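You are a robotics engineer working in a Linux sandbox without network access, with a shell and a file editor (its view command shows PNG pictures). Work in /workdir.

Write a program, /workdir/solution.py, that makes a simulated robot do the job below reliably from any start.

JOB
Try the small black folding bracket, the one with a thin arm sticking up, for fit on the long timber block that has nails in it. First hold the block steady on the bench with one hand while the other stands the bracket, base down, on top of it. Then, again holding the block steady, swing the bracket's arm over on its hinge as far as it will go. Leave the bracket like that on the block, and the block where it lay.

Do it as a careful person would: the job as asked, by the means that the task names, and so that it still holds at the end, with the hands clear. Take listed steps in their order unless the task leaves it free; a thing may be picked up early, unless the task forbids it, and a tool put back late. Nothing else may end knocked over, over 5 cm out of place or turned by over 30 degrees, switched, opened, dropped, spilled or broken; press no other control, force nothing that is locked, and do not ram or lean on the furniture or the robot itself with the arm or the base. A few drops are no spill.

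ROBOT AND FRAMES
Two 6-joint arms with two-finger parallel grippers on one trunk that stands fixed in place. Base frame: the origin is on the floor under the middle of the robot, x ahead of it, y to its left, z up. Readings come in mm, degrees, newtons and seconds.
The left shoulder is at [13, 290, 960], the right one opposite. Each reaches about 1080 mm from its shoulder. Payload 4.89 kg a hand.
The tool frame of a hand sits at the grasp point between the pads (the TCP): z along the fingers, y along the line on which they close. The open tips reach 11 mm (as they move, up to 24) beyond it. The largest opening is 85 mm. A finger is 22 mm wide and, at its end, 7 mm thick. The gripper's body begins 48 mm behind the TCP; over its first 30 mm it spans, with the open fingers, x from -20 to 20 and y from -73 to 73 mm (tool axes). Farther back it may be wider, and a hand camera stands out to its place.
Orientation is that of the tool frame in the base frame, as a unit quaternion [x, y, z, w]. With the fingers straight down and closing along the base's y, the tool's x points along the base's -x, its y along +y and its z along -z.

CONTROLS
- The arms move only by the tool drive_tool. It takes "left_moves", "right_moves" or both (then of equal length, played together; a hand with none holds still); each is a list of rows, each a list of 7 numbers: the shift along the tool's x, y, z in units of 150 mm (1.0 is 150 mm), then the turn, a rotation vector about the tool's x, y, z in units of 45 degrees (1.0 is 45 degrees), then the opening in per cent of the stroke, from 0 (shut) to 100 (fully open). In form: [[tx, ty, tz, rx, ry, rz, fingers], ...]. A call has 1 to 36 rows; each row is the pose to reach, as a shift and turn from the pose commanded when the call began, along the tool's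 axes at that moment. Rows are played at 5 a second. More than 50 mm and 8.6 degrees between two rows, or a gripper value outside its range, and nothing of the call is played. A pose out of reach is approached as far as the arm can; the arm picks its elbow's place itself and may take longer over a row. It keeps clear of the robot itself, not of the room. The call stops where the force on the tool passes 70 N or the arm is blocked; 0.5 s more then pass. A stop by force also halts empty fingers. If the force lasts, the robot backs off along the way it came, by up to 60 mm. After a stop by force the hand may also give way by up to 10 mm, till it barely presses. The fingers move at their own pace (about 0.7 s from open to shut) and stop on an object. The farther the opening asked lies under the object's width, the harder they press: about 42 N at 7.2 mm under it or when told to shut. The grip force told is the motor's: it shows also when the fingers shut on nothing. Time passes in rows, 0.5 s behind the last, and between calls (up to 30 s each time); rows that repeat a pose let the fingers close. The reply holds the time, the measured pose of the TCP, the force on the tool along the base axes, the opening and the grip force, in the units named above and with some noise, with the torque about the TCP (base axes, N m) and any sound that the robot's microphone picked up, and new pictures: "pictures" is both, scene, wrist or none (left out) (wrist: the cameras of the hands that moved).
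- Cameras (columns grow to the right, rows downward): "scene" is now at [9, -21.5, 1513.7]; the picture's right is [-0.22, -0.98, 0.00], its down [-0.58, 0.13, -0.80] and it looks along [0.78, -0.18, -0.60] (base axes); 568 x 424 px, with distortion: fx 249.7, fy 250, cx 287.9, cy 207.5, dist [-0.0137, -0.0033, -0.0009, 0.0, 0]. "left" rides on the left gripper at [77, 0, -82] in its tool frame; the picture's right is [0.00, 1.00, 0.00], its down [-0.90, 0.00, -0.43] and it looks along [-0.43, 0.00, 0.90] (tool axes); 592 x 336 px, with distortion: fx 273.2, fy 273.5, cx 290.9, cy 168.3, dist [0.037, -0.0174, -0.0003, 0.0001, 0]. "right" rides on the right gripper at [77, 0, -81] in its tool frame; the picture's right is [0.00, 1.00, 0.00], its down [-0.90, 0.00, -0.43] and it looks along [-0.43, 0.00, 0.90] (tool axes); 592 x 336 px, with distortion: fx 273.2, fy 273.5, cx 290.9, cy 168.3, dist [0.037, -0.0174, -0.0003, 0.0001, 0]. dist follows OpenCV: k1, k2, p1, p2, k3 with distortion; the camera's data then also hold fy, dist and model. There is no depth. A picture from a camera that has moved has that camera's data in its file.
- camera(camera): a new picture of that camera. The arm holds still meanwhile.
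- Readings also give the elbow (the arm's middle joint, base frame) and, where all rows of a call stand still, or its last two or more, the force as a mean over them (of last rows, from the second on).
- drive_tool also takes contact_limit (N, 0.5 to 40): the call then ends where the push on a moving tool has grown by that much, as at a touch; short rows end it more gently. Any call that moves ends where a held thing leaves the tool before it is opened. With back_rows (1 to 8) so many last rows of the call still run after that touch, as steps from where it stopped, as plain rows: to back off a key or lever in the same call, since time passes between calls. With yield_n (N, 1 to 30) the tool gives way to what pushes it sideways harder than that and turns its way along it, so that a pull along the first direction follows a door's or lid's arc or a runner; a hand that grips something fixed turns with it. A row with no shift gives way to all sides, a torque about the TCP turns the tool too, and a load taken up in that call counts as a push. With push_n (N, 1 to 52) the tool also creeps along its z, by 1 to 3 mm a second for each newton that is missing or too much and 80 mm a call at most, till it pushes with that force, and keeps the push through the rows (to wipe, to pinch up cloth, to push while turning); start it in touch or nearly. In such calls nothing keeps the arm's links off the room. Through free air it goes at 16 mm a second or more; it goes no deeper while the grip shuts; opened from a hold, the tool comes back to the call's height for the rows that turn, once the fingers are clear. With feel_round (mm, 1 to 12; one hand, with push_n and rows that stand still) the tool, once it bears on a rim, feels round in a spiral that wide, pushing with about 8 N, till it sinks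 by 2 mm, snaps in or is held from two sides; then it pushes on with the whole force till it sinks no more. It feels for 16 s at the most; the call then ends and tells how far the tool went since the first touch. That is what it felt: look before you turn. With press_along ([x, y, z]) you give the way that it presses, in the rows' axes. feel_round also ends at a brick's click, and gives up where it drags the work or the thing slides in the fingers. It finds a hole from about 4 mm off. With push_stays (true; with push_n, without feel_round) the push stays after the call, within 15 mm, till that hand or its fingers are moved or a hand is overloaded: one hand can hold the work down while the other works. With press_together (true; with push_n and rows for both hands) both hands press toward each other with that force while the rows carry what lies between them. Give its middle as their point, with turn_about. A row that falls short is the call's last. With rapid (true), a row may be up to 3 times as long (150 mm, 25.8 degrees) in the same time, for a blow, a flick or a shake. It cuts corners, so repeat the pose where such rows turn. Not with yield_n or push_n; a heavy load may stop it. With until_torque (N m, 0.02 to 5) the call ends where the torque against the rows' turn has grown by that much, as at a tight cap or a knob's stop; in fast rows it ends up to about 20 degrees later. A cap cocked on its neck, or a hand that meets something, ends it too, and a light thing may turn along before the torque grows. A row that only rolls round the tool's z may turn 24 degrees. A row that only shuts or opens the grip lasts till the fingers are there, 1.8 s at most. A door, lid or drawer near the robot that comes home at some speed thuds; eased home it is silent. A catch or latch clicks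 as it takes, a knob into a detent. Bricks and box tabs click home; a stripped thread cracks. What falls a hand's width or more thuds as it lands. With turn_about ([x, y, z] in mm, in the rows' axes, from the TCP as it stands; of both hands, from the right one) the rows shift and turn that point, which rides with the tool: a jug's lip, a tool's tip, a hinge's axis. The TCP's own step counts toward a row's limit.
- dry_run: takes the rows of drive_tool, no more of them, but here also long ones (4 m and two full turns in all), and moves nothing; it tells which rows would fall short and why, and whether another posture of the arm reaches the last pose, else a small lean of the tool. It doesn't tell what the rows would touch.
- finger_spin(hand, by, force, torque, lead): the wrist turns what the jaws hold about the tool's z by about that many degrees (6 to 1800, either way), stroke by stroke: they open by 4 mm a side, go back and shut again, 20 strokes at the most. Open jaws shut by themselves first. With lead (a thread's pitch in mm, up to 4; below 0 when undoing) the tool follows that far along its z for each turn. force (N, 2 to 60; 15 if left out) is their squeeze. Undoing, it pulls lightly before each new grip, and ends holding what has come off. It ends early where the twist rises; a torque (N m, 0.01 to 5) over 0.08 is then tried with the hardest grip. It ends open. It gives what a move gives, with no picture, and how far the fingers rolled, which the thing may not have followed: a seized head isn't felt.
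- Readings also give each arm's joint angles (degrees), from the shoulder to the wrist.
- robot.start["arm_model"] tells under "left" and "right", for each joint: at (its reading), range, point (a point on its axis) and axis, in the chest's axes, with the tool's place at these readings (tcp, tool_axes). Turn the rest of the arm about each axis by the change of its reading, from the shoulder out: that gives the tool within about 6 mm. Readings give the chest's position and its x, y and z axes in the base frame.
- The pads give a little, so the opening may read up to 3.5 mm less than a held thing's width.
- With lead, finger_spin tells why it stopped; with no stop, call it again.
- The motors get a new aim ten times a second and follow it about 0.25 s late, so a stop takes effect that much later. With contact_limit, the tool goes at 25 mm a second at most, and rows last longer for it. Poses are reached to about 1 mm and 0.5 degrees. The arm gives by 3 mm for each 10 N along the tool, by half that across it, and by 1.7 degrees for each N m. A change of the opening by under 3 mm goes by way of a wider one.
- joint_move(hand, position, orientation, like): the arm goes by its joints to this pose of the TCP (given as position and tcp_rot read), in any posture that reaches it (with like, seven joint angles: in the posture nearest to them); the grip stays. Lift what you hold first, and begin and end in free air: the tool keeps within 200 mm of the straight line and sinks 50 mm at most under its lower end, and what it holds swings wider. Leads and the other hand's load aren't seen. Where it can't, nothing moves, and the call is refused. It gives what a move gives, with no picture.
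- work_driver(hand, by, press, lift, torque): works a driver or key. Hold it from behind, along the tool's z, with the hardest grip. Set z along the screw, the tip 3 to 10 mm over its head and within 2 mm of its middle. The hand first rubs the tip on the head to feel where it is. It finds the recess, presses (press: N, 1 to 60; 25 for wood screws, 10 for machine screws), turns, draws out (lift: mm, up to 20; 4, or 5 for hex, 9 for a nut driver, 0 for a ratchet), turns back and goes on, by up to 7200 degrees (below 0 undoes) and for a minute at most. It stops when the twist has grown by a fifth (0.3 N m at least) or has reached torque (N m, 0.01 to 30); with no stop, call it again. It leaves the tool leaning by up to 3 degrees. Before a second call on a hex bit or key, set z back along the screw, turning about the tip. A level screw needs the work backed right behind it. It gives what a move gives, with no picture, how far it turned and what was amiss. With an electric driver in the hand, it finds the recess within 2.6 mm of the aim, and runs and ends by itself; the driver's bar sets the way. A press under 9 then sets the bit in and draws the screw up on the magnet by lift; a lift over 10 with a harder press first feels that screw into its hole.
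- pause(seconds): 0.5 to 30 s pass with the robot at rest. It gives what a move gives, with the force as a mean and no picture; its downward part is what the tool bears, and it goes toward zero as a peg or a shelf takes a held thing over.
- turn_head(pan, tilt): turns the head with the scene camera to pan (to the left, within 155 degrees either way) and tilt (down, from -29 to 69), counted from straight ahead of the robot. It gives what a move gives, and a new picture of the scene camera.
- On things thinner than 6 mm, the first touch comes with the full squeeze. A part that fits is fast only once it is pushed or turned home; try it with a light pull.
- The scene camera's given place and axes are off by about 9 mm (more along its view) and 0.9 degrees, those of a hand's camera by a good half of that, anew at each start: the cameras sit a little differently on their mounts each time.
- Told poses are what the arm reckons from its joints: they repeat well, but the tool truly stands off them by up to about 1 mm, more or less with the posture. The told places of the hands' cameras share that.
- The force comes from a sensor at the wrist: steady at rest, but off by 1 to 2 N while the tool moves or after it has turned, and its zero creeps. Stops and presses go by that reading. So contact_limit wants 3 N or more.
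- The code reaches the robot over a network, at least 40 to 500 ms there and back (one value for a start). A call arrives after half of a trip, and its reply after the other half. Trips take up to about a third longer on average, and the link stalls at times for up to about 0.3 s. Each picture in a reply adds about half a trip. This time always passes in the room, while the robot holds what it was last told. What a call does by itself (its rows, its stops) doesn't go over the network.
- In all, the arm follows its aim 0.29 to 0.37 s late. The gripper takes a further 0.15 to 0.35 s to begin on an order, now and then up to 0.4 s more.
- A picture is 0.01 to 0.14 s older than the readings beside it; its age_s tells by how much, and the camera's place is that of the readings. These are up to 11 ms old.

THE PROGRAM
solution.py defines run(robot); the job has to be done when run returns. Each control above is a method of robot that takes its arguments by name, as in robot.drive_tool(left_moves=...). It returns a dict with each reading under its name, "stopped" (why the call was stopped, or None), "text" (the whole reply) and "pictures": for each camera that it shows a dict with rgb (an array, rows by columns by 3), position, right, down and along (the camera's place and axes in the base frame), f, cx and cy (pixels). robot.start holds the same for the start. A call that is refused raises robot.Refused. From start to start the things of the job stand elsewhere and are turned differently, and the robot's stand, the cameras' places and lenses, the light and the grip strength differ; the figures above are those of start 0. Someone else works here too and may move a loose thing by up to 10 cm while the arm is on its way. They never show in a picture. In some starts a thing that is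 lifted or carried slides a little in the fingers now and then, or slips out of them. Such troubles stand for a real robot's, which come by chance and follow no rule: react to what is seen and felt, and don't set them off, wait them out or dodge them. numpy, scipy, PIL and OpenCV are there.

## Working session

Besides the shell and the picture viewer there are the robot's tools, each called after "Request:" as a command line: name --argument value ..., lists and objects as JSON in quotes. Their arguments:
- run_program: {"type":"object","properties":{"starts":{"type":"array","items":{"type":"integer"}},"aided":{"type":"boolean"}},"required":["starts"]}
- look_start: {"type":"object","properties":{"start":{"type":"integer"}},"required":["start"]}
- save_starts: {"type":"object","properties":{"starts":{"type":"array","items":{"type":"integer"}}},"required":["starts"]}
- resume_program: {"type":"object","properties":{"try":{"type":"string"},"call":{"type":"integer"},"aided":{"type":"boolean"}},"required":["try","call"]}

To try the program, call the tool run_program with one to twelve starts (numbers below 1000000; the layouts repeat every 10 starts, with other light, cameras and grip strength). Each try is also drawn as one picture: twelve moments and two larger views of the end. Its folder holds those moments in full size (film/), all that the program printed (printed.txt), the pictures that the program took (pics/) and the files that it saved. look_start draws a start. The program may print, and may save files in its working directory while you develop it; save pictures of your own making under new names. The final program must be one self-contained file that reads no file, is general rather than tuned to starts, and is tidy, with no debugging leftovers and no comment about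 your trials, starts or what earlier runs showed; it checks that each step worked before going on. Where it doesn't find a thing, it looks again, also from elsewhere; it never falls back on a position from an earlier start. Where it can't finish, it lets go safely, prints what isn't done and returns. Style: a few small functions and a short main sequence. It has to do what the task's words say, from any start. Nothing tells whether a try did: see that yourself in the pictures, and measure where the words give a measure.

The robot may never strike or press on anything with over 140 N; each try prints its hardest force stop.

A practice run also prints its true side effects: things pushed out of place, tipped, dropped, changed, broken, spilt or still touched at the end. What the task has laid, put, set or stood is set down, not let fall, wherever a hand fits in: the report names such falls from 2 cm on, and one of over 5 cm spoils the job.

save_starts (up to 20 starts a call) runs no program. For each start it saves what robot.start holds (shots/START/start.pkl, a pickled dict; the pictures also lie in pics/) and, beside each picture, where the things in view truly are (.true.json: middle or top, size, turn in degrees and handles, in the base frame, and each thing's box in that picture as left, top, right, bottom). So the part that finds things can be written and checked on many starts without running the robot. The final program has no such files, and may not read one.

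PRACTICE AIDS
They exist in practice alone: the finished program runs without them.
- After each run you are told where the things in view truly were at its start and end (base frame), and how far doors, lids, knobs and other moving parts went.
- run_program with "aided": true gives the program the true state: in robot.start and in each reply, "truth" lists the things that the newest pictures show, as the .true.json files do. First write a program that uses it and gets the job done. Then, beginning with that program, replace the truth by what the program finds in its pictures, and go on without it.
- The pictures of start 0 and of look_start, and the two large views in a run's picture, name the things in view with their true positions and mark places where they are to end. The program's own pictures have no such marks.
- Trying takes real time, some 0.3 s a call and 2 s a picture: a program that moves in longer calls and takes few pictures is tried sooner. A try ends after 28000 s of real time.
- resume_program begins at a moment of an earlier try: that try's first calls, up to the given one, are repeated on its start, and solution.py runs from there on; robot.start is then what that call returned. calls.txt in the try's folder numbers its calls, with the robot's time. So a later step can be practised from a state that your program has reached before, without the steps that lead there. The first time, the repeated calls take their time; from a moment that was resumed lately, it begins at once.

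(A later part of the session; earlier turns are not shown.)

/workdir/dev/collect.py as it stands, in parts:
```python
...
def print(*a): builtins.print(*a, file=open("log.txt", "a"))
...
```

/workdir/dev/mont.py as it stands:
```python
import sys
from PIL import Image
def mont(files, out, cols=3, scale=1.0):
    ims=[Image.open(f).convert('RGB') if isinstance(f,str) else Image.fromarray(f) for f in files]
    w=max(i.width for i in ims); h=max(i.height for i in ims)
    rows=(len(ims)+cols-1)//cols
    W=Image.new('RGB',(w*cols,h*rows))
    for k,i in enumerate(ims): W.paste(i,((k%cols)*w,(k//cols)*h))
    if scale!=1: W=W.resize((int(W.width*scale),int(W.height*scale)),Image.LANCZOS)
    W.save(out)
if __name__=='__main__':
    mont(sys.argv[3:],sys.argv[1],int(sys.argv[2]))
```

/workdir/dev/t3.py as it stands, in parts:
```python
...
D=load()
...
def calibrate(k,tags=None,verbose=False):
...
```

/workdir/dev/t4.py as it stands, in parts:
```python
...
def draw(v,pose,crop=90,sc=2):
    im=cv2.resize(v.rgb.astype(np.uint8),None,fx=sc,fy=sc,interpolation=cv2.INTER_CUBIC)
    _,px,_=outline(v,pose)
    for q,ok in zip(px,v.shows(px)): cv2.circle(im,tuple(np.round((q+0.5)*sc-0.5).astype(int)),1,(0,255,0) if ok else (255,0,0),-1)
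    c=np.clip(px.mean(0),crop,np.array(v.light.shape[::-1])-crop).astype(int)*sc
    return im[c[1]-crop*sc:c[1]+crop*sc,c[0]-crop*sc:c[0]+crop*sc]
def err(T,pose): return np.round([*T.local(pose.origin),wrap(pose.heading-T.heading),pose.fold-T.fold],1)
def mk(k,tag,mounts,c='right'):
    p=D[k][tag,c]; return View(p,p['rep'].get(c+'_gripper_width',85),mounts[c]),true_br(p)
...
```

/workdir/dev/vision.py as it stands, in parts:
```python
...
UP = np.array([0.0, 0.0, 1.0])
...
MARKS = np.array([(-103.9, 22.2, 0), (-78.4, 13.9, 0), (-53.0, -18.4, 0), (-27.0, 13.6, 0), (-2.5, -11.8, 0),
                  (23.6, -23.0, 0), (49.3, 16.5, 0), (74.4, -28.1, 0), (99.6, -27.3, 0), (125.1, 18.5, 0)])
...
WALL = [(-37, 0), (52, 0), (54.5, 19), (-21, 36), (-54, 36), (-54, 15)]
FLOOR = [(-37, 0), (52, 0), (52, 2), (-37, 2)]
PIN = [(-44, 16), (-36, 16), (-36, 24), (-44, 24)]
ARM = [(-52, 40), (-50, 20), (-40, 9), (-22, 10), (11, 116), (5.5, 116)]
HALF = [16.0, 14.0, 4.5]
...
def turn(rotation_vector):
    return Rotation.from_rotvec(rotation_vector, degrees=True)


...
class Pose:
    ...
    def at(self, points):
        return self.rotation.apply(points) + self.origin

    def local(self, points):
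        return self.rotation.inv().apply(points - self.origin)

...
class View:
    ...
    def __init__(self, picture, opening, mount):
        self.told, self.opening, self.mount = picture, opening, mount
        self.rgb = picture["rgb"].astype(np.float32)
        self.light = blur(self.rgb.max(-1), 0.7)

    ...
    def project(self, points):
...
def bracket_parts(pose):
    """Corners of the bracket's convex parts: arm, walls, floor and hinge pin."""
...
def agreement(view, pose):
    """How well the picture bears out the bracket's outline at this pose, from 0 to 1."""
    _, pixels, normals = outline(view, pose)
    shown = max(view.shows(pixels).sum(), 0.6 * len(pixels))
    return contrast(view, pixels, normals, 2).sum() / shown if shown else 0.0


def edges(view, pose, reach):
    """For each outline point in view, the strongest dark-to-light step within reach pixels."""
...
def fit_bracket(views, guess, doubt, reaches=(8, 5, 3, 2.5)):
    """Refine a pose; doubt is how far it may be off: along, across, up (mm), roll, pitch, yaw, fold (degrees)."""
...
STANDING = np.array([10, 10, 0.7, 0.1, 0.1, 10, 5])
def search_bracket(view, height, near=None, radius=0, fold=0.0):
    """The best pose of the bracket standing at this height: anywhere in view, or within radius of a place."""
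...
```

View /workdir/m0.png

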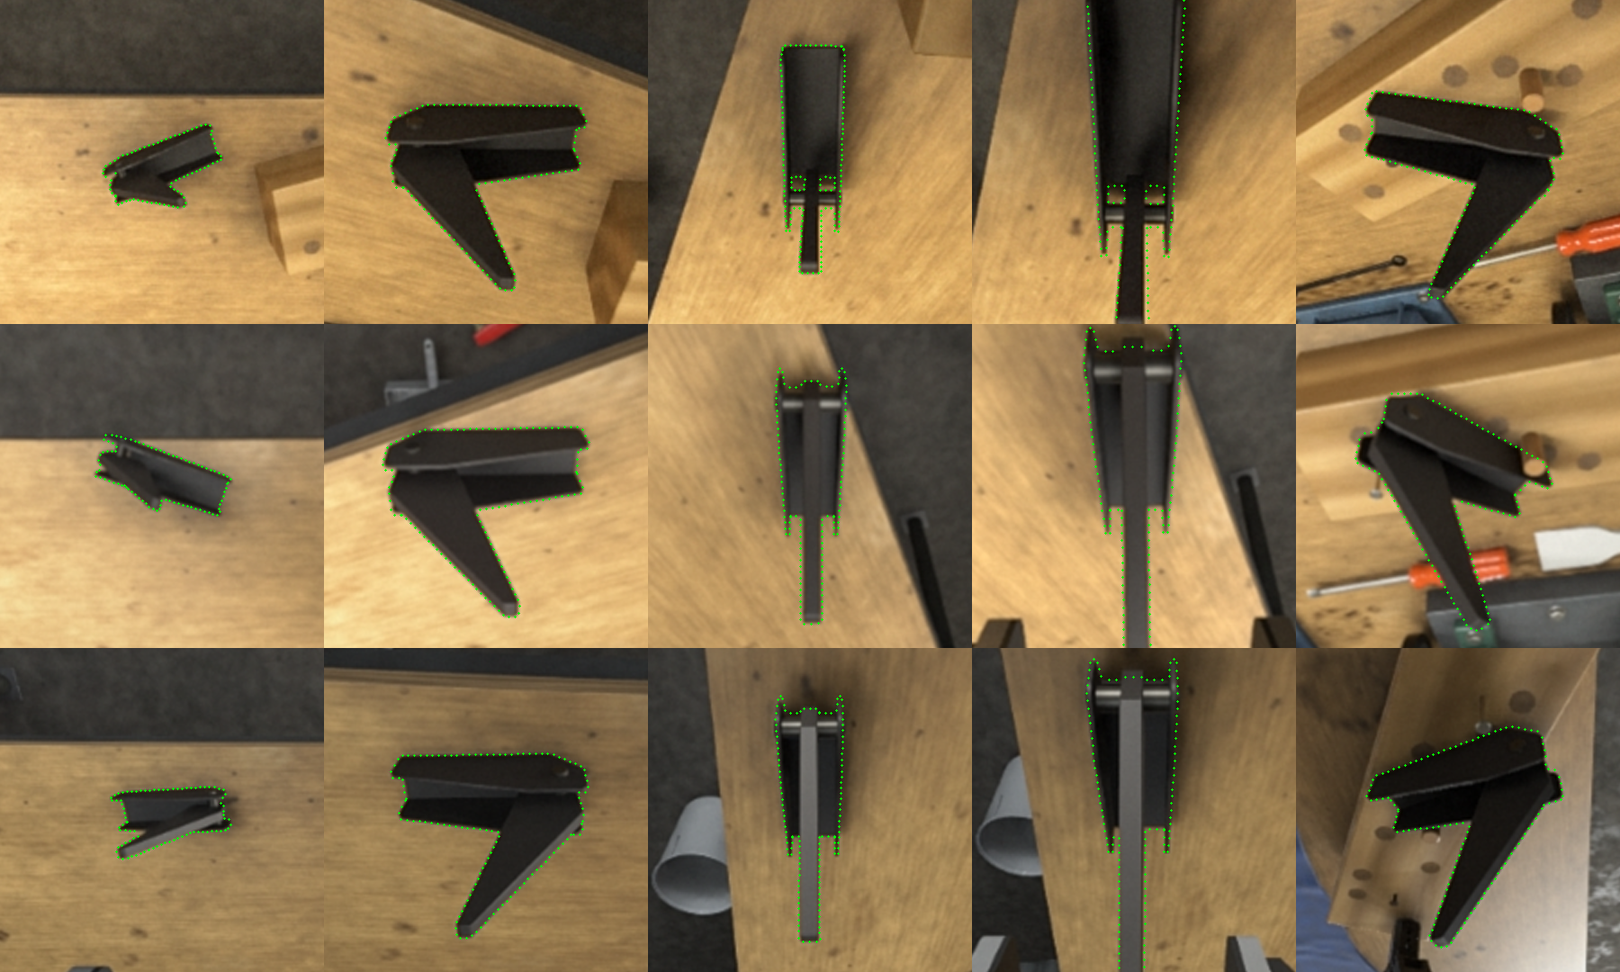

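```bash
cd /workdir; sed -i 's/self.light = blur(self.rgb.max(-1), 0.7)/self.light = blur(2 * self.rgb.max(-1) - self.rgb.min(-1), 0.7)/' dev/vision.py
cat > dev/t5.py <<'EOF'
from t4 import *
from scipy.sparse import lil_matrix
names=['w0','w1','w2x','w2z','w3x','w3z','w4x','w5z','f0','a0x','a0z','a1x','a1z','a3x','a4x','a5x','atz','hw','hi','ha','pinr']
s0=np.array([-37,52,54.5,19,-21,36,-54,15,-37,-52,40,-50,20,-22,11,5.5,116,16,14,4.5,4.])
def setshape(s):
    w0,w1,w2x,w2z,w3x,w3z,w4x,w5z,f0,a0x,a0z,a1x,a1z,a3x,a4x,a5x,atz,hw,hi,ha,r=s
    V.WALL[:]=[(w0,0),(w1,0),(w2x,w2z),(w3x,w3z),(w4x,w3z),(w4x,w5z)]
    V.FLOOR[:]=[(f0,0),(w1,0),(w1,2),(f0,2)]
    V.ARM[:]=[(a0x,a0z),(a1x,a1z),(-40,9),(a3x,10),(a4x,atz),(a5x,atz)]
    V.PIN[:]=[(-40-r,20-r),(-40+r,20-r),(-40+r,20+r),(-40-r,20+r)]
    V.HALF[:]=[hw,hi,ha]
G=[]
for k in D:
    block,mounts,S,n,T=calibrate(k)
    groups=[[mk(k,t,mounts) for t in tags] for tags in (('side','end','pre','at'),('back','placed'),('folded',))]
    G.append((mounts['right'],mounts['right'].copy(),groups))
s=s0.copy(); Q=np.zeros((len(G),15))
def poses(g,q):
    g[0][:]=g[1]+q[:6]*[1.5,1.5,1.5,.2,.2,.2]
    for j,grp in enumerate(g[2]):
        for v,T in grp:
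            d=q[6+3*j:9+3*j]; T0=grp[0][1]
            yield v,Pose(T0.origin+[d[0]*.6,d[1]*.6,0],turn(d[2]*.4*UP)*T0.rotation,T.fold)
def res(g,q,M):
    m=np.concatenate([((w@v.project(np.concatenate(bracket_parts(P)))-px)*n).sum(1) for (v,P),(w,px,n) in zip(poses(g,q),M)])
    return np.concatenate([0.5*np.sign(m)*np.sqrt(np.log1p(m**2/0.5)),q])
for it,reach in enumerate((5,4,3,2.5,2.5)):
    setshape(s); M=[[edges(v,P,reach) for v,P in poses(g,q)] for g,q in zip(G,Q)]
    for i,g in enumerate(G): Q[i]=least_squares(lambda q:res(g,q,M[i]),Q[i],max_nfev=6).x
    def f(s):
        setshape(s); return np.concatenate([res(g,q,m) for g,q,m in zip(G,Q,M)]+[(s-s0)/2])
    r=least_squares(f,s,max_nfev=5); s=r.x; print(round(r.cost),dict(zip(names,np.round(s,1).tolist())) if it==4 else '')
print(np.round(Q[:,:6].std(0),2),np.round(Q[:,:6].mean(0),2))
EOF
time python dev/t5.py
```

```text
803 
640 
568 
512 
502 {'w0': -36.4, 'w1': 51.3, 'w2x': 54.2, 'w2z': 19.1, 'w3x': -21.5, 'w3z': 35.3, 'w4x': -53.9, 'w5z': 16.5, 'f0': -36.4, 'a0x': -52.0, 'a0z': 39.8, 'a1x': -50.0, 'a1z': 15.9, 'a3x': -21.8, 'a4x': 12.0, 'a5x': 5.7, 'atz': 115.8, 'hw': 16.0, 'hi': 14.1, 'ha': 3.9, 'pinr': 3.4}
[0.6  0.47 0.42 0.67 0.53 0.68] [-0.13 -0.09 -1.54  0.22 -0.22 -0.09]
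real	0m26.095s
user	0m34.203s
sys	0m1.326s
```

```bash
cd /workdir; python - <<'EOF'
import re
s=open('dev/vision.py').read()
s=re.sub(r'WALL = .*?HALF = .*?\n','''WALL = [(-36.4, 0), (51.3, 0), (54.2, 19), (-21.5, 35.4), (-54, 35.4), (-54, 16.5)]
FLOOR = [(-36.4, 0), (51.3, 0), (51.3, 2), (-36.4, 2)]
PIN = [(-43.4, 16.6), (-36.6, 16.6), (-36.6, 23.4), (-43.4, 23.4)]
ARM = [(-52, 40), (-50, 16), (-40, 9), (-22, 10), (12, 116), (5.7, 116)]
HALF = [16.0, 14.0, 4.0]
''',s,flags=re.S,count=1)
open('dev/vision.py','w').write(s)
EOF
cat > dev/t6.py <<'EOF'
from t4 import *
C=[calibrate(k) for k in D]; M0=MARKS.copy()
from scipy.sparse import lil_matrix
def f(p,split=False):
    M=M0.copy(); M[:,:2]+=p[:20].reshape(10,2); out=[]
    for i,(block,mounts,S,n,T) in enumerate(C):
        q=p[20+16*i:36+16*i]; mounts['left'][:]=q[4:10]; mounts['right'][:]=q[10:]
        P=Pose(T.origin+q[:3],turn(q[3]*UP)*T.rotation)
        out.append(np.concatenate([(v.project(P.at(M[fo]))-px).ravel()/0.35 for v,fo,px in S]+[q/np.array([1,1,.6,.4]+[3.5,3.5,7,.5,.5,.5]*2)]))
    return out if split else np.concatenate(out)
p0=np.concatenate([np.zeros(20)]+[np.r_[0,0,0,0,c[1]['left'],c[1]['right']] for c in C])
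L=[len(o) for o in f(p0,True)]; A=lil_matrix((sum(L),len(p0)),dtype=int); A[:,:20]=1; o=0
for i,l in enumerate(L): A[o:o+l,20+16*i:36+16*i]=1; o+=l
from scipy.optimize._numdiff import approx_derivative
r=least_squares(f,p0,jac=lambda p:approx_derivative(f,p,method='2-point',sparsity=A).toarray(),loss='soft_l1',max_nfev=30)
M=M0[:,:2]+r.x[:20].reshape(10,2); print([tuple(map(float,np.round(x,1))) for x in M])
q=r.x[20:].reshape(-1,16); print(np.round(q.mean(0),2),np.round(q.std(0),2))
EOF
time python dev/t6.py
```

```text
[(-104.3, 22.6), (-78.9, 14.3), (-53.5, -18.2), (-27.2, 13.9), (-2.7, -11.8), (23.5, -22.9), (49.3, 16.7), (74.5, -28.2), (99.9, -27.4), (125.6, 18.5)]
[ 0.26  0.44 -0.38  0.02  1.79  1.39 -0.66 -0.09  0.02 -0.22  1.47 -0.02
  1.83  0.02 -0.08 -0.11] [0.8  0.56 0.83 0.37 3.64 2.15 4.05 0.32 0.33 0.28 3.21 1.77 6.9  0.32
 0.35 0.38]
real	0m14.702s
user	0m16.906s
sys	0m1.162s
```

```bash
cd /workdir; python - <<'EOF'
import re
s=open('dev/vision.py').read()
s=re.sub(r'MARKS = np.array\(.*?\]\)', '''MARKS = np.array([(-104.4, 22.6, 0), (-79.0, 14.3, 0), (-53.5, -18.2, 0), (-27.2, 13.9, 0), (-2.7, -11.8, 0),
                  (23.5, -22.9, 0), (49.4, 16.7, 0), (74.6, -28.2, 0), (100.0, -27.4, 0), (125.7, 18.5, 0)])''', s, flags=re.S, count=1)
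open('dev/vision.py','w').write(s)
EOF
cat > dev/t7.py <<'EOF'
from t4 import *
ims=[]
def tool_pose(p): return Pose(np.array(p['rep']['right_position']),Rotation.from_quat(p['rep']['right_tcp_rot']))
for k in D:
    block,mounts,S,n,T=calibrate(k); out=[]
    (v1,T),(v2,_),(v3,_)=[mk(k,t,mounts) for t in('side','end','pre')]
    pose=search_bracket(v1,T.origin[2]); pose=fit_bracket([v1,v3],pose,STANDING); out.append(f"pick {err(T,pose)} q{agreement(v1,pose):.2f} {agreement(v3,pose):.2f}")
    g=tool_pose(D[k]['grip','right']); 
    for tag in ('over',):
        v,T=mk(k,tag,mounts); h=tool_pose(D[k][tag,'right'])
        o=g.local(pose.origin)
        guess=Pose(h.at(o),h.rotation*g.rotation.inv()*pose.rotation,0)
        P=fit_bracket([v],guess,np.array([4,1.5,6,0.5,4,0.5,0.1]),(12,8,5,3,2.5))
        out.append(f"{tag} {err(T,guess)[:3]} {err(T,P)[:3]} pitch {P.rotation.as_euler('ZYX',degrees=True)[1]:.1f} q{agreement(v,P):.2f}")
        if k in(0,1,8,15,7): ims.append(draw(v,P,130,1))
    v,T=mk(k,'folded',mounts); P=search_bracket(v,T.origin[2],T.origin,60,50); out.append(f"fold {err(T,P)} q{agreement(v,P):.2f}")
    if k in(0,1,8,15,7): ims.append(draw(v,P,65,2))
    print(k,*out)
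mont(ims[::2]+ims[1::2],'m0.png',5,1.2)
EOF
python dev/t7.py
```

```text
0 pick [ 0.1 -0.2  0.6 -1.2 -0.3] q1.00 0.77 over [-0.5 -1.   0.4] [-1.1  1.7  1. ] pitch -0.7 q0.89 fold [ 0.5  1.7 -0.3 -0.   0.4] q0.97
1 pick [ 0.4 -1.  -0.  -0.2  0.7] q0.95 0.85 over [ 0.5 -0.7 -0.3] [ 0.1 -0.1 -0.4] pitch -0.3 q0.99 fold [ 1.4  0.1 -0.4  0.2  0.2] q0.96
2 pick [-0.1 -0.7 -0.  -0.5  0.2] q0.95 0.80 over [ 0.1 -0.8 -0.1] [-0.1  0.1  0.4] pitch 0.3 q0.82 fold [-0.3  0.1 -0.  -0.9  0.3] q0.90
3 pick [-0.7  0.5  0.2 -0.1  0.3] q1.00 0.87 over [-0.6  0.5  0.9] [-0.4  0.5 -0.2] pitch 0.0 q0.88 fold [-0.6  0.3 -0.1 -0.5  0.6] q0.87
4 pick [-0.4  0.  -0.8 -0.  -0.2] q0.99 0.76 over [-1.1  0.3 -1.3] [ 1.8  0.  -0.3] pitch 0.9 q0.85 fold [ 1.1 -1.  -0.2 -0.4  0.4] q0.87
5 pick [ 0.4 -0.8 -0.9  0.2 -0.2] q1.00 0.85 over [ 0.9 -1.1 -1.3] [ 1.2 -0.2 -0.5] pitch 0.1 q0.92 fold [ 0.6 -1.  -0.3 -1.1  0.5] q0.86
6 pick [-1.6 -0.6  0.7 -1.4 -0.5] q0.98 0.70 over [-1.7 -0.3  1. ] [-1.   2.6  0.5] pitch -0.3 q0.99 fold [ 0.9  1.8 -0.1  0.1  0.5] q0.86
7 pick [ 0.3  0.6  0.6 -0.2  0.3] q0.99 0.88 over [0.3 0.4 0.8] [-0.1  0.  -0.4] pitch -0.0 q0.82 fold [-0.3  0.2 -0.2  0.3  0.4] q0.92
8 pick [0.8 0.5 1.3 0.3 0.1] q0.96 0.66 over [0.4 0.7 2. ] [ 1.4 -0.7  0.4] pitch 0.4 q0.79 fold [ 2.9  1.9 -0.2 -0.   0.5] q0.90
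9 pick [-0.7 -0.   0.4  0.1  0.1] q1.00 0.92 over [-1.5 -0.3  0.3] [-1.1  0.5 -0.1] pitch 0.3 q0.91 fold [-0.3 -0.5 -0.  -0.1  0.4] q0.91
11 pick [ 0.5 -0.5  0.6 -0.2  0.9] q0.94 0.86 over [ 1.  -0.4  1. ] [1.  0.5 0.2] pitch -0.4 q0.83 fold [ 1.1  0.2 -0.4 -0.   0.2] q0.97
14 pick [-1.8 -1.4 -0.8 -0.1 -0.4] q1.00 0.78 over [-1.2 -1.  -1.4] [ 0.8 -1.3  0.8] pitch -0.0 q0.73 fold [-1.8 -1.2 -0.  -0.4  0.2] q0.85
15 pick [0.3 0.1 0.4 0.1 0.1] q0.99 0.81 over [2.1 0.1 6.8] [ 1.5  0.2 -0.3] pitch 0.6 q0.99 fold [ 0.7  0.   0.2 -0.8  0.4] q0.75
17 pick [ 0.3  0.9  1.5 -0.   0.8] q0.97 0.85 over [ 1.1 -0.2  1.6] [-0.4  0.4  0.5] pitch -1.0 q0.84 fold [-0.6 -0.9 -0.2  0.4  0.5] q0.96
18 pick [ 0.2  1.3 -0.3  0.7  0.1] q0.95 0.73 over [ 0.8  0.8 -0.1] [0.7 0.  0.2] pitch -0.1 q0.79 fold [-0.9 -0.3 -0.3  1.   0.5] q0.89
```

View /workdir/m0.png

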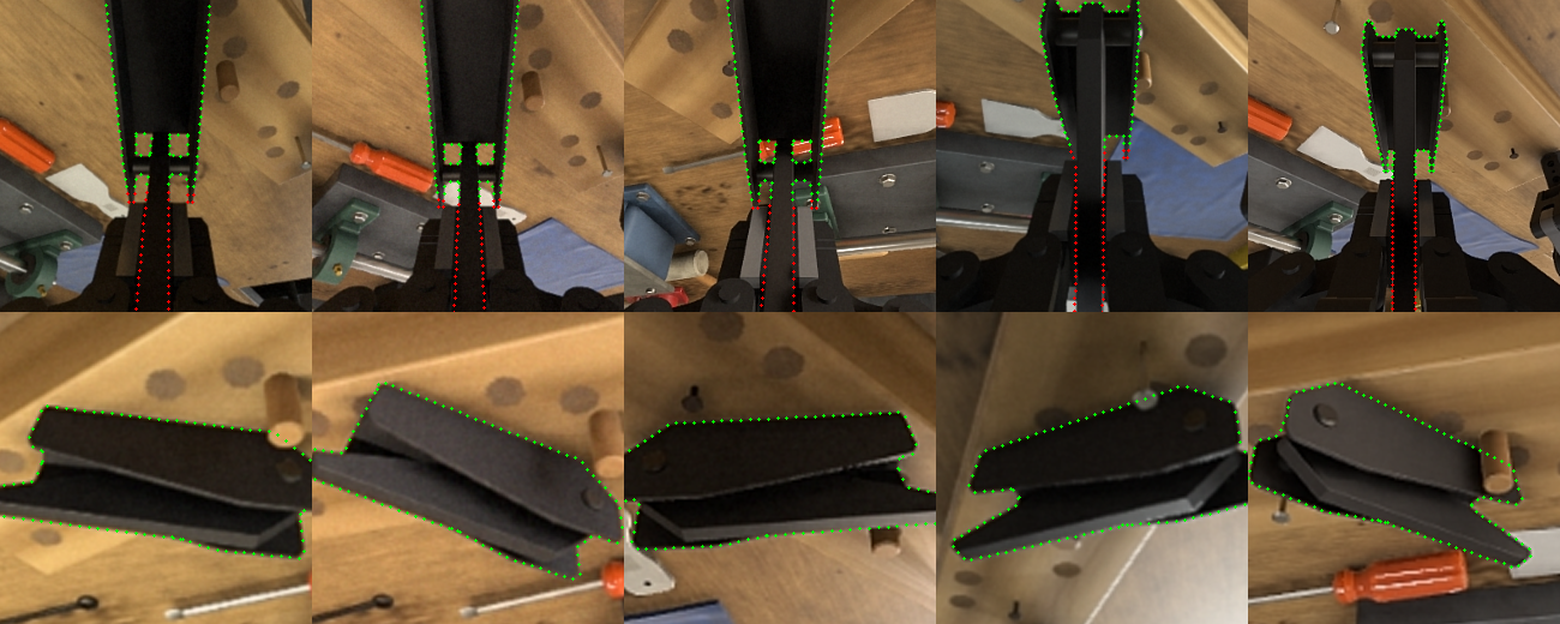

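```bash
cd /workdir; ls; ls dev runs; cat dev/vision.py
```

```text
dev
m0.png
m1.png
pics
runs
shots
solution.py
start0
dev:
collect.py
data.py
lib.py
mont.py
sum1.py
t1.py
t2.py
t3.py
t4.py
t5.py
t6.py
t7.py
vision.py

runs:
002_start0
003_start0
004_start0
005_start1
005_start4
005_start8
006_start0
006_start11
006_start14
006_start15
006_start17
006_start18
006_start2
006_start3
006_start5
006_start6
006_start7
006_start9
from dataclasses import dataclass, replace

import cv2
import numpy as np
from scipy.optimize import least_squares
from scipy.spatial import cKDTree
from scipy.spatial.transform import Rotation

UP = np.array([0.0, 0.0, 1.0])
BENCH = 940.0
BLOCK_HEIGHT = 70.0
MARKS = np.array([(-104.4, 22.6, 0), (-79.0, 14.3, 0), (-53.5, -18.2, 0), (-27.2, 13.9, 0), (-2.7, -11.8, 0),
                  (23.5, -22.9, 0), (49.4, 16.7, 0), (74.6, -28.2, 0), (100.0, -27.4, 0), (125.7, 18.5, 0)])

PIVOT = np.array([-40.0, 0.0, 20.0])
WALL = [(-36.4, 0), (51.3, 0), (54.2, 19), (-21.5, 35.4), (-54, 35.4), (-54, 16.5)]
FLOOR = [(-36.4, 0), (51.3, 0), (51.3, 2), (-36.4, 2)]
PIN = [(-43.4, 16.6), (-36.6, 16.6), (-36.6, 23.4), (-43.4, 23.4)]
ARM = [(-52, 40), (-50, 16), (-40, 9), (-22, 10), (12, 116), (5.7, 116)]
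HALF = [16.0, 14.0, 4.0]


def unit(heading):
    return np.array([np.cos(np.radians(heading)), np.sin(np.radians(heading)), 0.0])


def bearing(vector):
    return np.degrees(np.arctan2(vector[1], vector[0]))


def wrap(angle, period=360):
    return (angle + period / 2) % period - period / 2


def turn(rotation_vector):
    return Rotation.from_rotvec(rotation_vector, degrees=True)


@dataclass
class Pose:
    origin: np.ndarray
    rotation: Rotation
    fold: float = 0.0

    def at(self, points):
        return self.rotation.apply(points) + self.origin

    def local(self, points):
        return self.rotation.inv().apply(points - self.origin)

    @property
    def heading(self):
        return bearing(self.rotation.apply([1, 0, 0]))


class View:
    """A hand camera's picture; mount is the running correction of that camera's told place."""

    def __init__(self, picture, opening, mount):
        self.told, self.opening, self.mount = picture, opening, mount
        self.rgb = picture["rgb"].astype(np.float32)
        self.light = blur(2 * self.rgb.max(-1) - self.rgb.min(-1), 0.7)

    def frame(self):
        axes = np.array([self.told[k] for k in ("right", "down", "along")])
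        return self.told["position"] + self.mount[:3] @ axes, turn(self.mount[3:]).as_matrix() @ axes

    def project(self, points):
        position, axes = self.frame()
        x, y, z = np.moveaxis((points - position) @ axes.T, -1, 0)
        x, y = (np.clip(c / np.maximum(z, 1), -1.6, 1.6) for c in (x, y))
        k1, k2, p1, p2, k3 = self.told["dist"]
        r2 = x * x + y * y
        gain = 1 + r2 * (k1 + r2 * (k2 + r2 * k3))
        u = x * gain + 2 * p1 * x * y + p2 * (r2 + 2 * x * x)
        v = y * gain + 2 * p2 * x * y + p1 * (r2 + 2 * y * y)
        return np.stack([self.told["f"] * u + self.told["cx"], self.told["fy"] * v + self.told["cy"]], -1)

    def shows(self, pixels):
        """Which pixels lie in the picture and clear of the hand's own fingers."""
        u, v = np.moveaxis(pixels, -1, 0)
        height, width = self.light.shape
        beside = np.abs(u - self.told["cx"]) / self.told["f"] > (self.opening / 2 - 6) / 125
        low = (v - self.told["cy"]) / self.told["fy"] > 0.1
        return (u > 2) & (u < width - 3) & (v > 2) & (v < height - 3) & ~(beside & low)

    def plane(self, height, step):
        """A square grid of points at this height, around what the camera looks at."""
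        position, axes = self.frame()
        reach = (position[2] - height) / -axes[2, 2]
        span = np.arange(-1.2 * reach, 1.2 * reach, step)
        x, y = np.meshgrid(span, span)
        return position + reach * axes[2] + np.stack([x, y, 0 * x], -1)


def sample(image, pixels):
    return cv2.remap(image, pixels.astype(np.float32), None, cv2.INTER_LINEAR, borderMode=cv2.BORDER_REPLICATE)


def blur(image, sigma):
    return cv2.GaussianBlur(image, (0, 0), sigma)


def peaks(score, allowed, size, most):
    rows, cols = np.nonzero(allowed & (score == cv2.dilate(score, np.ones((size, size)))))
    best = np.argsort(-score[rows, cols])[:most]
    return rows[best], cols[best]


def round_marks(view, height):
    """Places, at this height, of dark spots that are the size of the block's marks and have wood around them."""
    step = 1.5
    grid = view.plane(height, step)
    pixels = view.project(grid)
    red, green, blue = np.moveaxis(np.log(sample(view.rgb, pixels) + 10), -1, 0)
    shade = blur((red + green - blue) / 2, 4.5 / step)
    dy, dx = np.gradient(shade)
    (dyy, dxy), dxx = np.gradient(dy), np.gradient(dx, axis=1)
    score = (dxx + dyy) / 2 - np.hypot((dxx - dyy) / 2, dxy)
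    wood = (blur(red - blue, 1) > 0.15) & (green > blue) & (red > green) & (red - green < 0.6)
    inside = ((pixels > 0) & (pixels < view.rgb.shape[1::-1])).all(-1)
    allowed = cv2.erode(np.uint8(inside & wood), np.ones((11, 11)), borderValue=0) > 0
    rows, cols = peaks(score, allowed & (score > MARK_MIN), 7, 60)
    r, c = rows, cols
    hess = np.moveaxis(np.array([[dxx[r, c], dxy[r, c]], [dxy[r, c], dyy[r, c]]]), -1, 0)
    places = grid[rows, cols]
    places[:, :2] -= step * np.linalg.solve(hess, np.stack([dx[r, c], dy[r, c]], -1)[..., None])[..., 0]
    return places


MARK_MIN = 0.002


def match_marks(places):
    """The block's pose that brings most of its marks onto these places, with the pairs (mark, place)."""
    if len(places) < 5:
        return None, [], []
    spots, marks = places[:, 0] + 1j * places[:, 1], MARKS[:, 0] + 1j * MARKS[:, 1]
    a, b = np.nonzero(np.abs(marks[:, None] - marks) > 50)
    ratio = (spots[:, None] - spots)[..., None] / (marks[a] - marks[b])
    i, _, k = index = np.nonzero((np.abs(np.abs(ratio) - 1) < 0.06) & (a < b))
    if not len(i):
        return None, [], []
    trials = spots[i, None] + ratio[index][:, None] * (marks - marks[a[k], None])
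    miss, nearest = cKDTree(places[:, :2]).query(np.stack([trials.real, trials.imag], -1))
    best = np.minimum(miss, 4).sum(1).argmin()
    found = np.flatnonzero(miss[best] < 3.5)
    heading = np.degrees(np.angle(ratio[index][best]))
    rotation = turn(heading * UP)
    seen = places[nearest[best, found]]
    return Pose((seen - rotation.apply(MARKS[found])).mean(0), rotation), found, seen


def adjust(block, sightings, mounts, top, top_doubt):
    """Fit the block's pose and the cameras' mount corrections (in place) to all sightings of the marks."""
    def unpack(p):
        for mount, values in zip(mounts, p[4:].reshape(-1, 6)):
            mount[:] = values
        return Pose(p[:3].copy(), turn(p[3] * UP))

    def errors(p):
        pose = unpack(p)
        misses = [(view.project(pose.at(MARKS[found])) - pixels).ravel() / 0.6 for view, found, pixels in sightings]
        return np.concatenate([*misses, [(p[2] - top) / top_doubt], p[4:] / np.tile([3.5, 3.5, 7, 0.5, 0.5, 0.5], len(mounts))])

    start = np.concatenate([block.origin, [block.heading], *mounts])
    return unpack(least_squares(errors, start, loss="soft_l1", f_scale=1.5).x)


def bracket_parts(pose):
    """Corners of the bracket's convex parts: arm, walls, floor and hinge pin."""
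    w, i, a = HALF
    parts = [np.array([(x, y, z) for x, z in profile for y in sides], float) for profile, sides in
             ((ARM, (-a, a)), (WALL, (-w, -i)), (WALL, (i, w)), (FLOOR, (-w, w)), (PIN, (-w, w)))]
    parts[0] = turn([0, pose.fold, 0]).apply(parts[0] - PIVOT) + PIVOT
    return [pose.at(part) for part in parts]


def outline(view, pose):
    """Points on the bracket's silhouette, as weights of its corners, with their pixels and outward normals."""
    corners = [view.project(part) for part in bracket_parts(pose)]
    flat, first, sides = np.concatenate(corners), 0, []
    for part in corners:
        a = cv2.convexHull(part.astype(np.float32), returnPoints=False)[:, 0] + first
        b = np.roll(a, -1)
        run = flat[b] - flat[a]
        length = np.linalg.norm(run, axis=1) + 1e-9
        sides.append((a, b, length, run[:, ::-1] * [1, -1] / length[:, None]))
        first += len(part)
    a, b, length, normals = map(np.concatenate, zip(*sides))
    counts = (length / max(2.5, length.sum() / 300) + 0.3).astype(int)
    side = np.repeat(np.arange(len(a)), counts)
    share = ((np.arange(len(side)) - (counts.cumsum() - counts)[side] + 0.5) / counts[side])[:, None]
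    weights = np.eye(len(flat))[a[side]] * (1 - share) + np.eye(len(flat))[b[side]] * share
    pixels, normals = weights @ flat, normals[side]
    keep = np.ones(len(side), bool)
    for start, _, _, outward in sides:
        for gap in (0.5, 3):
            keep &= ((pixels + gap * normals) @ outward.T > (flat[start] * outward).sum(1)).any(1)
    return weights[keep], pixels[keep], normals[keep]


def contrast(view, pixels, normals, gap):
    """From 0 to 1: how plainly it is black inside these points and light outside them."""
    inner, outer = (sample(view.light, np.atleast_3d(pixels + way * gap * normals).reshape(-1, *pixels.shape[-2:])) for way in (-1, 1))
    return np.clip((outer - inner) / (inner + 25), 0, 1) * view.shows(pixels)


def agreement(view, pose):
    """How well the picture bears out the bracket's outline at this pose, from 0 to 1."""
    _, pixels, normals = outline(view, pose)
    shown = max(view.shows(pixels).sum(), 0.6 * len(pixels))
    return contrast(view, pixels, normals, 2).sum() / shown if shown else 0.0


def edges(view, pose, reach):
    """For each outline point in view, the strongest dark-to-light step within reach pixels."""
    weights, pixels, normals = outline(view, pose)
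    steps = np.arange(-reach - 1, reach + 1.1, 0.25)
    profile = sample(view.light, pixels[:, None] + steps[:, None] * normals[:, None])
    rise, steps = profile[:, 8:] - profile[:, :-8], steps[4:-4]
    best = (rise / (profile[:, :-8] + 150) * np.exp(-0.5 * (steps / reach) ** 2)).argmax(1)
    near = np.maximum(rise, 0) ** 2 * (np.abs(steps - steps[best, None]) < 1.6) + 1e-9
    pixels = pixels + normals * ((near @ steps) / near.sum(1))[:, None]
    good = view.shows(pixels) & (rise.max(1) > 12)
    return weights[good], pixels[good], normals[good]


def fit_bracket(views, guess, doubt, reaches=(8, 5, 3, 2.5)):
    """Refine a pose; doubt is how far it may be off: along, across, up (mm), roll, pitch, yaw, fold (degrees)."""
    axes = turn(guess.heading * UP)

    def moved(p):
        shift, twist = axes.apply((p * doubt)[:6].reshape(2, 3))
        return Pose(guess.origin + shift, turn(twist) * guess.rotation, guess.fold + p[6] * doubt[6])

    def errors(p, matches):
        corners = np.concatenate(bracket_parts(moved(p)))
        misses = np.concatenate([((weights @ view.project(corners) - pixels) * normals).sum(1)
                                 for view, (weights, pixels, normals) in zip(views, matches)])
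        return np.concatenate([0.5 * np.sign(misses) * np.sqrt(np.log1p(misses ** 2 / 0.5)), p])

    p = np.zeros(7)
    for reach in reaches:
        p = least_squares(errors, p, args=([edges(view, moved(p), reach) for view in views],), max_nfev=8).x
    return moved(p)


STANDING = np.array([10, 10, 0.7, 0.1, 0.1, 10, 5])


def search_bracket(view, height, near=None, radius=0, fold=0.0):
    """The best pose of the bracket standing at this height: anywhere in view, or within radius of a place."""
    step = 4
    grid = view.plane(height + 18, step)
    pixels = view.project(grid)
    light = np.log(sample(view.light, pixels) + 10)
    allowed = view.shows(pixels)
    if near is not None:
        allowed &= np.linalg.norm((grid - near)[..., :2], axis=-1) < radius
    shifts = np.mgrid[-40:41:4, -40:41:4, 0:1].reshape(3, -1).T
    trials = []
    for seed in grid[peaks(blur(light, 40 / step) - blur(light, 10 / step), allowed, 13, 8)] - 18 * UP:
        moves = view.project(seed + 30 * UP + shifts) - view.project(seed + 30 * UP)
        gap = max(2, 4 * view.told["f"] / np.linalg.norm(seed - view.told["position"]))
        for heading in range(0, 360, 10):
            pose = Pose(seed, turn(heading * UP), fold)
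            _, pixels, normals = outline(view, pose)
            if len(pixels):
                score = contrast(view, pixels + moves[:, None], normals, gap).mean(1)
                trials.append((score.max(), replace(pose, origin=seed + shifts[score.argmax()])))
    trials.sort(key=lambda trial: -trial[0])
    fits = [fit_bracket([view], pose, STANDING) for _, pose in trials[:6]]
    return max(fits, key=lambda pose: agreement(view, pose), default=None)
```

```bash
cd /workdir; cat dev/collect.py; echo ------; cat dev/data.py; echo -----; cat dev/t7.py
```

```text
import numpy as np, cv2, pickle
from scipy.spatial.transform import Rotation as Rot
import builtins
def print(*a): builtins.print(*a, file=open("log.txt", "a"))
Z = np.array([0, 0, 1.])
def unit(a): return np.array([np.cos(np.radians(a)), np.sin(np.radians(a)), 0])
def wrap(a, m=360): return (a + m / 2) % m - m / 2
def tool(h, lean): return Rot.from_euler('ZY', [h, 180 - lean], degrees=True)
def radial(hand, p): return np.degrees(np.arctan2(p[1] - (290 if hand == 'left' else -290), p[0]))
class Bot:
    def __init__(s, robot):
        s.r = robot; s.last = dict(robot.start); s.grip = {'left': 100, 'right': 100}; s.log = []; s.T = {}
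        s.note('start', robot.start)
    def note(s, tag, rep):
        s.last.update(rep)
        if rep.get('pictures'):
            s.T.update({t['name']: t for t in rep['truth']}); s.log.append((tag, dict(rep)))
        return rep
    def pose(s, h):
        R = Rot.from_quat(s.last[h + '_tcp_rot']); y, z = R.apply([[0, 1, 0], [0, 0, 1]])
        hd = np.degrees(np.arctan2(-y[0], y[1]))
        return np.array([*s.last[h + '_position'], hd, np.degrees(np.arctan2(z @ unit(hd), -z[2]))])
    def rows(s, h, poses):
        p0 = np.array(s.last[h + '_position']); Ri = Rot.from_quat(s.last[h + '_tcp_rot']).inv()
        return [[float(v) for v in (*(Ri.apply(q[:3] - p0) / 150), *((Ri * tool(*q[3:])).as_rotvec(degrees=True) / 45), s.grip[h])] for q in poses]
    def move(s, tag, h, p, hd, lean, grip=None, step=40, hold=0, **kw):
        if grip is not None: s.grip[h] = grip
        a, b = s.pose(h), np.array([*p, hd, lean])
        n = int(max(1, np.ceil(np.linalg.norm((b - a)[:3]) / step), np.ceil(np.linalg.norm((b - a)[3:]) / 7.5)))
        poses = list(np.linspace(a, b, n + 1)[1:]) + [b] * hold
        while len(poses) > 22:
            s.note(tag, s.r.drive_tool(**{h + '_moves': s.rows(h, poses[:18])})); poses = poses[18:]
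        rep = s.note(tag, s.r.drive_tool(**{h + '_moves': s.rows(h, poses)}, **kw))
        s.show(tag, rep, h, b)
        return rep
    def show(s, tag, rep, h, b):
        t = s.T.get('folding bracket', {})
        print(tag, rep['t'], 'err', np.round(s.pose(h) - b, 1), rep[h + '_ft_force'], rep[h + '_gripper_width'], (rep['stopped'] or '')[:70], 'j', [round(v) for v in rep[h + '_joint angles']], '|', *([t.get(k) for k in ('centre', 'yaw', 'tilt')] + [s.T.get('bracket arm', {}).get('now')] if rep.get('pictures') else []))
    def look(s, tag, h, target, hd, lean, dist, grip=100):
        R = tool(hd, lean)
        return s.move(tag, h, target - R.apply(np.array([-0.43, 0, 0.903]) * dist + [77, 0, -81]), hd, lean, grip=grip, pictures='wrist')
    def bracket(s):
        t = s.T['folding bracket']; return np.array(t['centre']) - 18 * Z, t['yaw']
    def block(s):
        t = s.T['timber block']; return np.array(t['centre']) + 35 * Z, 90 + wrap(t['yaw'] - 90, 180)
LEAN = 25
def job(robot, b):
    b.move('survey', 'left', [560, 210, 1320], 0, 0)
    b.move('survey', 'right', [560, -210, 1320], 0, 0, pictures='both')
    b.note('survey', robot.camera(camera='left'))
    bl, by = b.block()
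    b.look('blockL1', 'left', bl + unit(by) * 40, by - 90 - 40, 15, 300)
    bl, by = b.block()
    b.look('blockL2', 'left', bl + unit(by) * 110, by - 90 - 20, 10, 230)
    bl, by = b.block(); u = unit(by)
    hold = bl + u * 127 - unit(by - 90) * 20
    b.move('above', 'left', hold + Z * 90, by - 90, 0, grip=0, pictures='wrist')
    b.move('near', 'left', hold + Z * 36, by - 90, 0)
    b.move('touch', 'left', hold + Z * 15, by - 90, 0, contact_limit=5)
    b.note('press', robot.drive_tool(left_moves=[[0, 0, 0, 0, 0, 0, 0]] * 10, push_n=15, push_stays=True))
    b.look('blockR1', 'right', bl - u * 50, by - 90 + 40, 20, 300)
    b.look('blockR2', 'right', bl - u * 70, by - 90 + 10, 25, 240)
    br, ry = b.bracket(); r0 = radial('right', br)
    b.move('up', 'right', b.pose('right')[:3] + 40 * Z, *b.pose('right')[3:])
    b.look('side', 'right', br + 50 * Z, r0 + wrap(ry + 90 - r0, 180), 15, 260)
    br, ry = b.bracket(); gh = r0 + wrap(ry - r0, 180)
    zt = tool(gh, LEAN).apply(Z)
    b.look('end', 'right', br + 50 * Z, gh, 15, 260)
    br, ry = b.bracket(); gh = r0 + wrap(ry - r0, 180)
    g = br - 11 * unit(ry) + 80 * Z - 5 * zt
    b.move('pre', 'right', g - 75 * zt, gh, LEAN, grip=60, pictures='wrist')
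    br, ry = b.bracket(); gh = r0 + wrap(ry - r0, 180); zt = tool(gh, LEAN).apply(Z)
    g = br - 11 * unit(ry) + 80 * Z - 5 * zt
    b.move('at', 'right', g, gh, LEAN, pictures='wrist')
    b.move('grip', 'right', g, gh, LEAN, grip=0, hold=3, pictures='wrist')
    b.move('lift', 'right', g + 120 * Z, gh, LEAN, step=25, pictures='wrist')
    spot = bl - u * 45; r1 = radial('right', spot)
    ph = r1 + wrap(by + 45 - r1, 90); ny = ry + ph - gh; zt = tool(ph, LEAN).apply(Z)
    tgt = spot + unit(ny) * (-7.5 - 11) + 80 * Z - 5 * zt
    b.move('over', 'right', tgt + 50 * Z, ph, LEAN, step=25, pictures='wrist')
    if b.last['right_gripper_width'] < 4:
        b.move('lost', 'right', [560, -210, 1320], 0, 0, grip=100, pictures='both'); return
    b.move('near', 'right', tgt + 15 * Z, ph, LEAN, step=25, pictures='wrist')
    b.move('down', 'right', tgt - 8 * Z, ph, LEAN, step=3, contact_limit=5, pictures='wrist')
    p = b.pose('right')[:3]
    b.move('open', 'right', p, ph, LEAN, grip=60, hold=3)
    b.move('back', 'right', p - 75 * zt, ph, LEAN, pictures='wrist')
    br, ry = b.bracket(); print('want', spot - 7.5 * unit(ny), wrap(ny), 'sense', np.round(unit(ry) @ unit(ph)))
    b.look('placed', 'right', br + 40 * Z, r1 + (-45 if ph > r1 else 45), 20, 270)
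    br, ry = b.bracket(); e = unit(ry); ph = r1 + wrap(ry - r1, 180); xt, _, zt = tool(ph, LEAN).as_matrix().T
    def tcp(a):
        el = np.radians(52.9 - a); al = np.cos(el) * e + np.sin(el) * Z; n = -np.sin(el) * e + np.cos(el) * Z
        c, s = np.cos(np.radians(a)), np.sin(np.radians(a))
        root = br + e * (-40 - 12 * c + 20 * s) + Z * (20 + 12 * s + 20 * c)
        f = xt * np.sign(xt @ e); k = 1 if f @ n < 0 else -1
        return np.array([*(root + al * (53 + 11 * k) - 11 * k * f - 24 * zt), ph, LEAN])
    q = tcp(-8)
    b.move('foldpre', 'right', q[:3] + 50 * Z - 10 * e, ph, LEAN, grip=0)
    b.move('fold0', 'right', q[:3], ph, LEAN, step=20, pictures='wrist')
    poses = [tcp(a) for a in np.arange(-5, 52, 3)] + [tcp(52) - [0, 0, d, 0, 0] for d in np.arange(1.5, 13, 1.5)]
    rep = b.note('fold', robot.drive_tool(right_moves=b.rows('right', poses), contact_limit=8, pictures='wrist')); b.show('fold', rep, 'right', tcp(55))
    b.move('up', 'right', b.pose('right')[:3] + 70 * Z, ph, LEAN)
    b.look('folded', 'right', br + 20 * Z, r1 + (-45 if ph > r1 else 45), 25, 250)
    q = b.pose('left'); b.move('off', 'left', q[:3] + 120 * Z, *q[3:])
def run(robot):
    b = Bot(robot)
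    try: job(robot, b)
    finally: pickle.dump(b.log, open('log.pkl', 'wb'))
------
import pickle,glob,numpy as np,sys
sys.path.insert(0,'/workdir/dev')
from mont import mont
def load(pattern='runs/00[56]*'):
    D={}
    for d in sorted(glob.glob('/workdir/'+pattern)):
        k=int(d.split('start')[1]); D[k]={}; T={}
        for tag,rep in pickle.load(open(d+'/log.pkl','rb')):
            T={**T,**{t['name']:t for t in rep['truth']}}
            for c,p in rep['pictures'].items(): D[k][tag,c]=dict(p,camera=c,truth=T,rep=rep)
    return dict(sorted(D.items()))
-----
from t4 import *
ims=[]
def tool_pose(p): return Pose(np.array(p['rep']['right_position']),Rotation.from_quat(p['rep']['right_tcp_rot']))
for k in D:
    block,mounts,S,n,T=calibrate(k); out=[]
    (v1,T),(v2,_),(v3,_)=[mk(k,t,mounts) for t in('side','end','pre')]
    pose=search_bracket(v1,T.origin[2]); pose=fit_bracket([v1,v3],pose,STANDING); out.append(f"pick {err(T,pose)} q{agreement(v1,pose):.2f} {agreement(v3,pose):.2f}")
    g=tool_pose(D[k]['grip','right']); 
    for tag in ('over',):
        v,T=mk(k,tag,mounts); h=tool_pose(D[k][tag,'right'])
        o=g.local(pose.origin)
        guess=Pose(h.at(o),h.rotation*g.rotation.inv()*pose.rotation,0)
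        P=fit_bracket([v],guess,np.array([4,1.5,6,0.5,4,0.5,0.1]),(12,8,5,3,2.5))
        out.append(f"{tag} {err(T,guess)[:3]} {err(T,P)[:3]} pitch {P.rotation.as_euler('ZYX',degrees=True)[1]:.1f} q{agreement(v,P):.2f}")
        if k in(0,1,8,15,7): ims.append(draw(v,P,130,1))
    v,T=mk(k,'folded',mounts); P=search_bracket(v,T.origin[2],T.origin,60,50); out.append(f"fold {err(T,P)} q{agreement(v,P):.2f}")
    if k in(0,1,8,15,7): ims.append(draw(v,P,65,2))
    print(k,*out)
mont(ims[::2]+ims[1::2],'m0.png',5,1.2)
```

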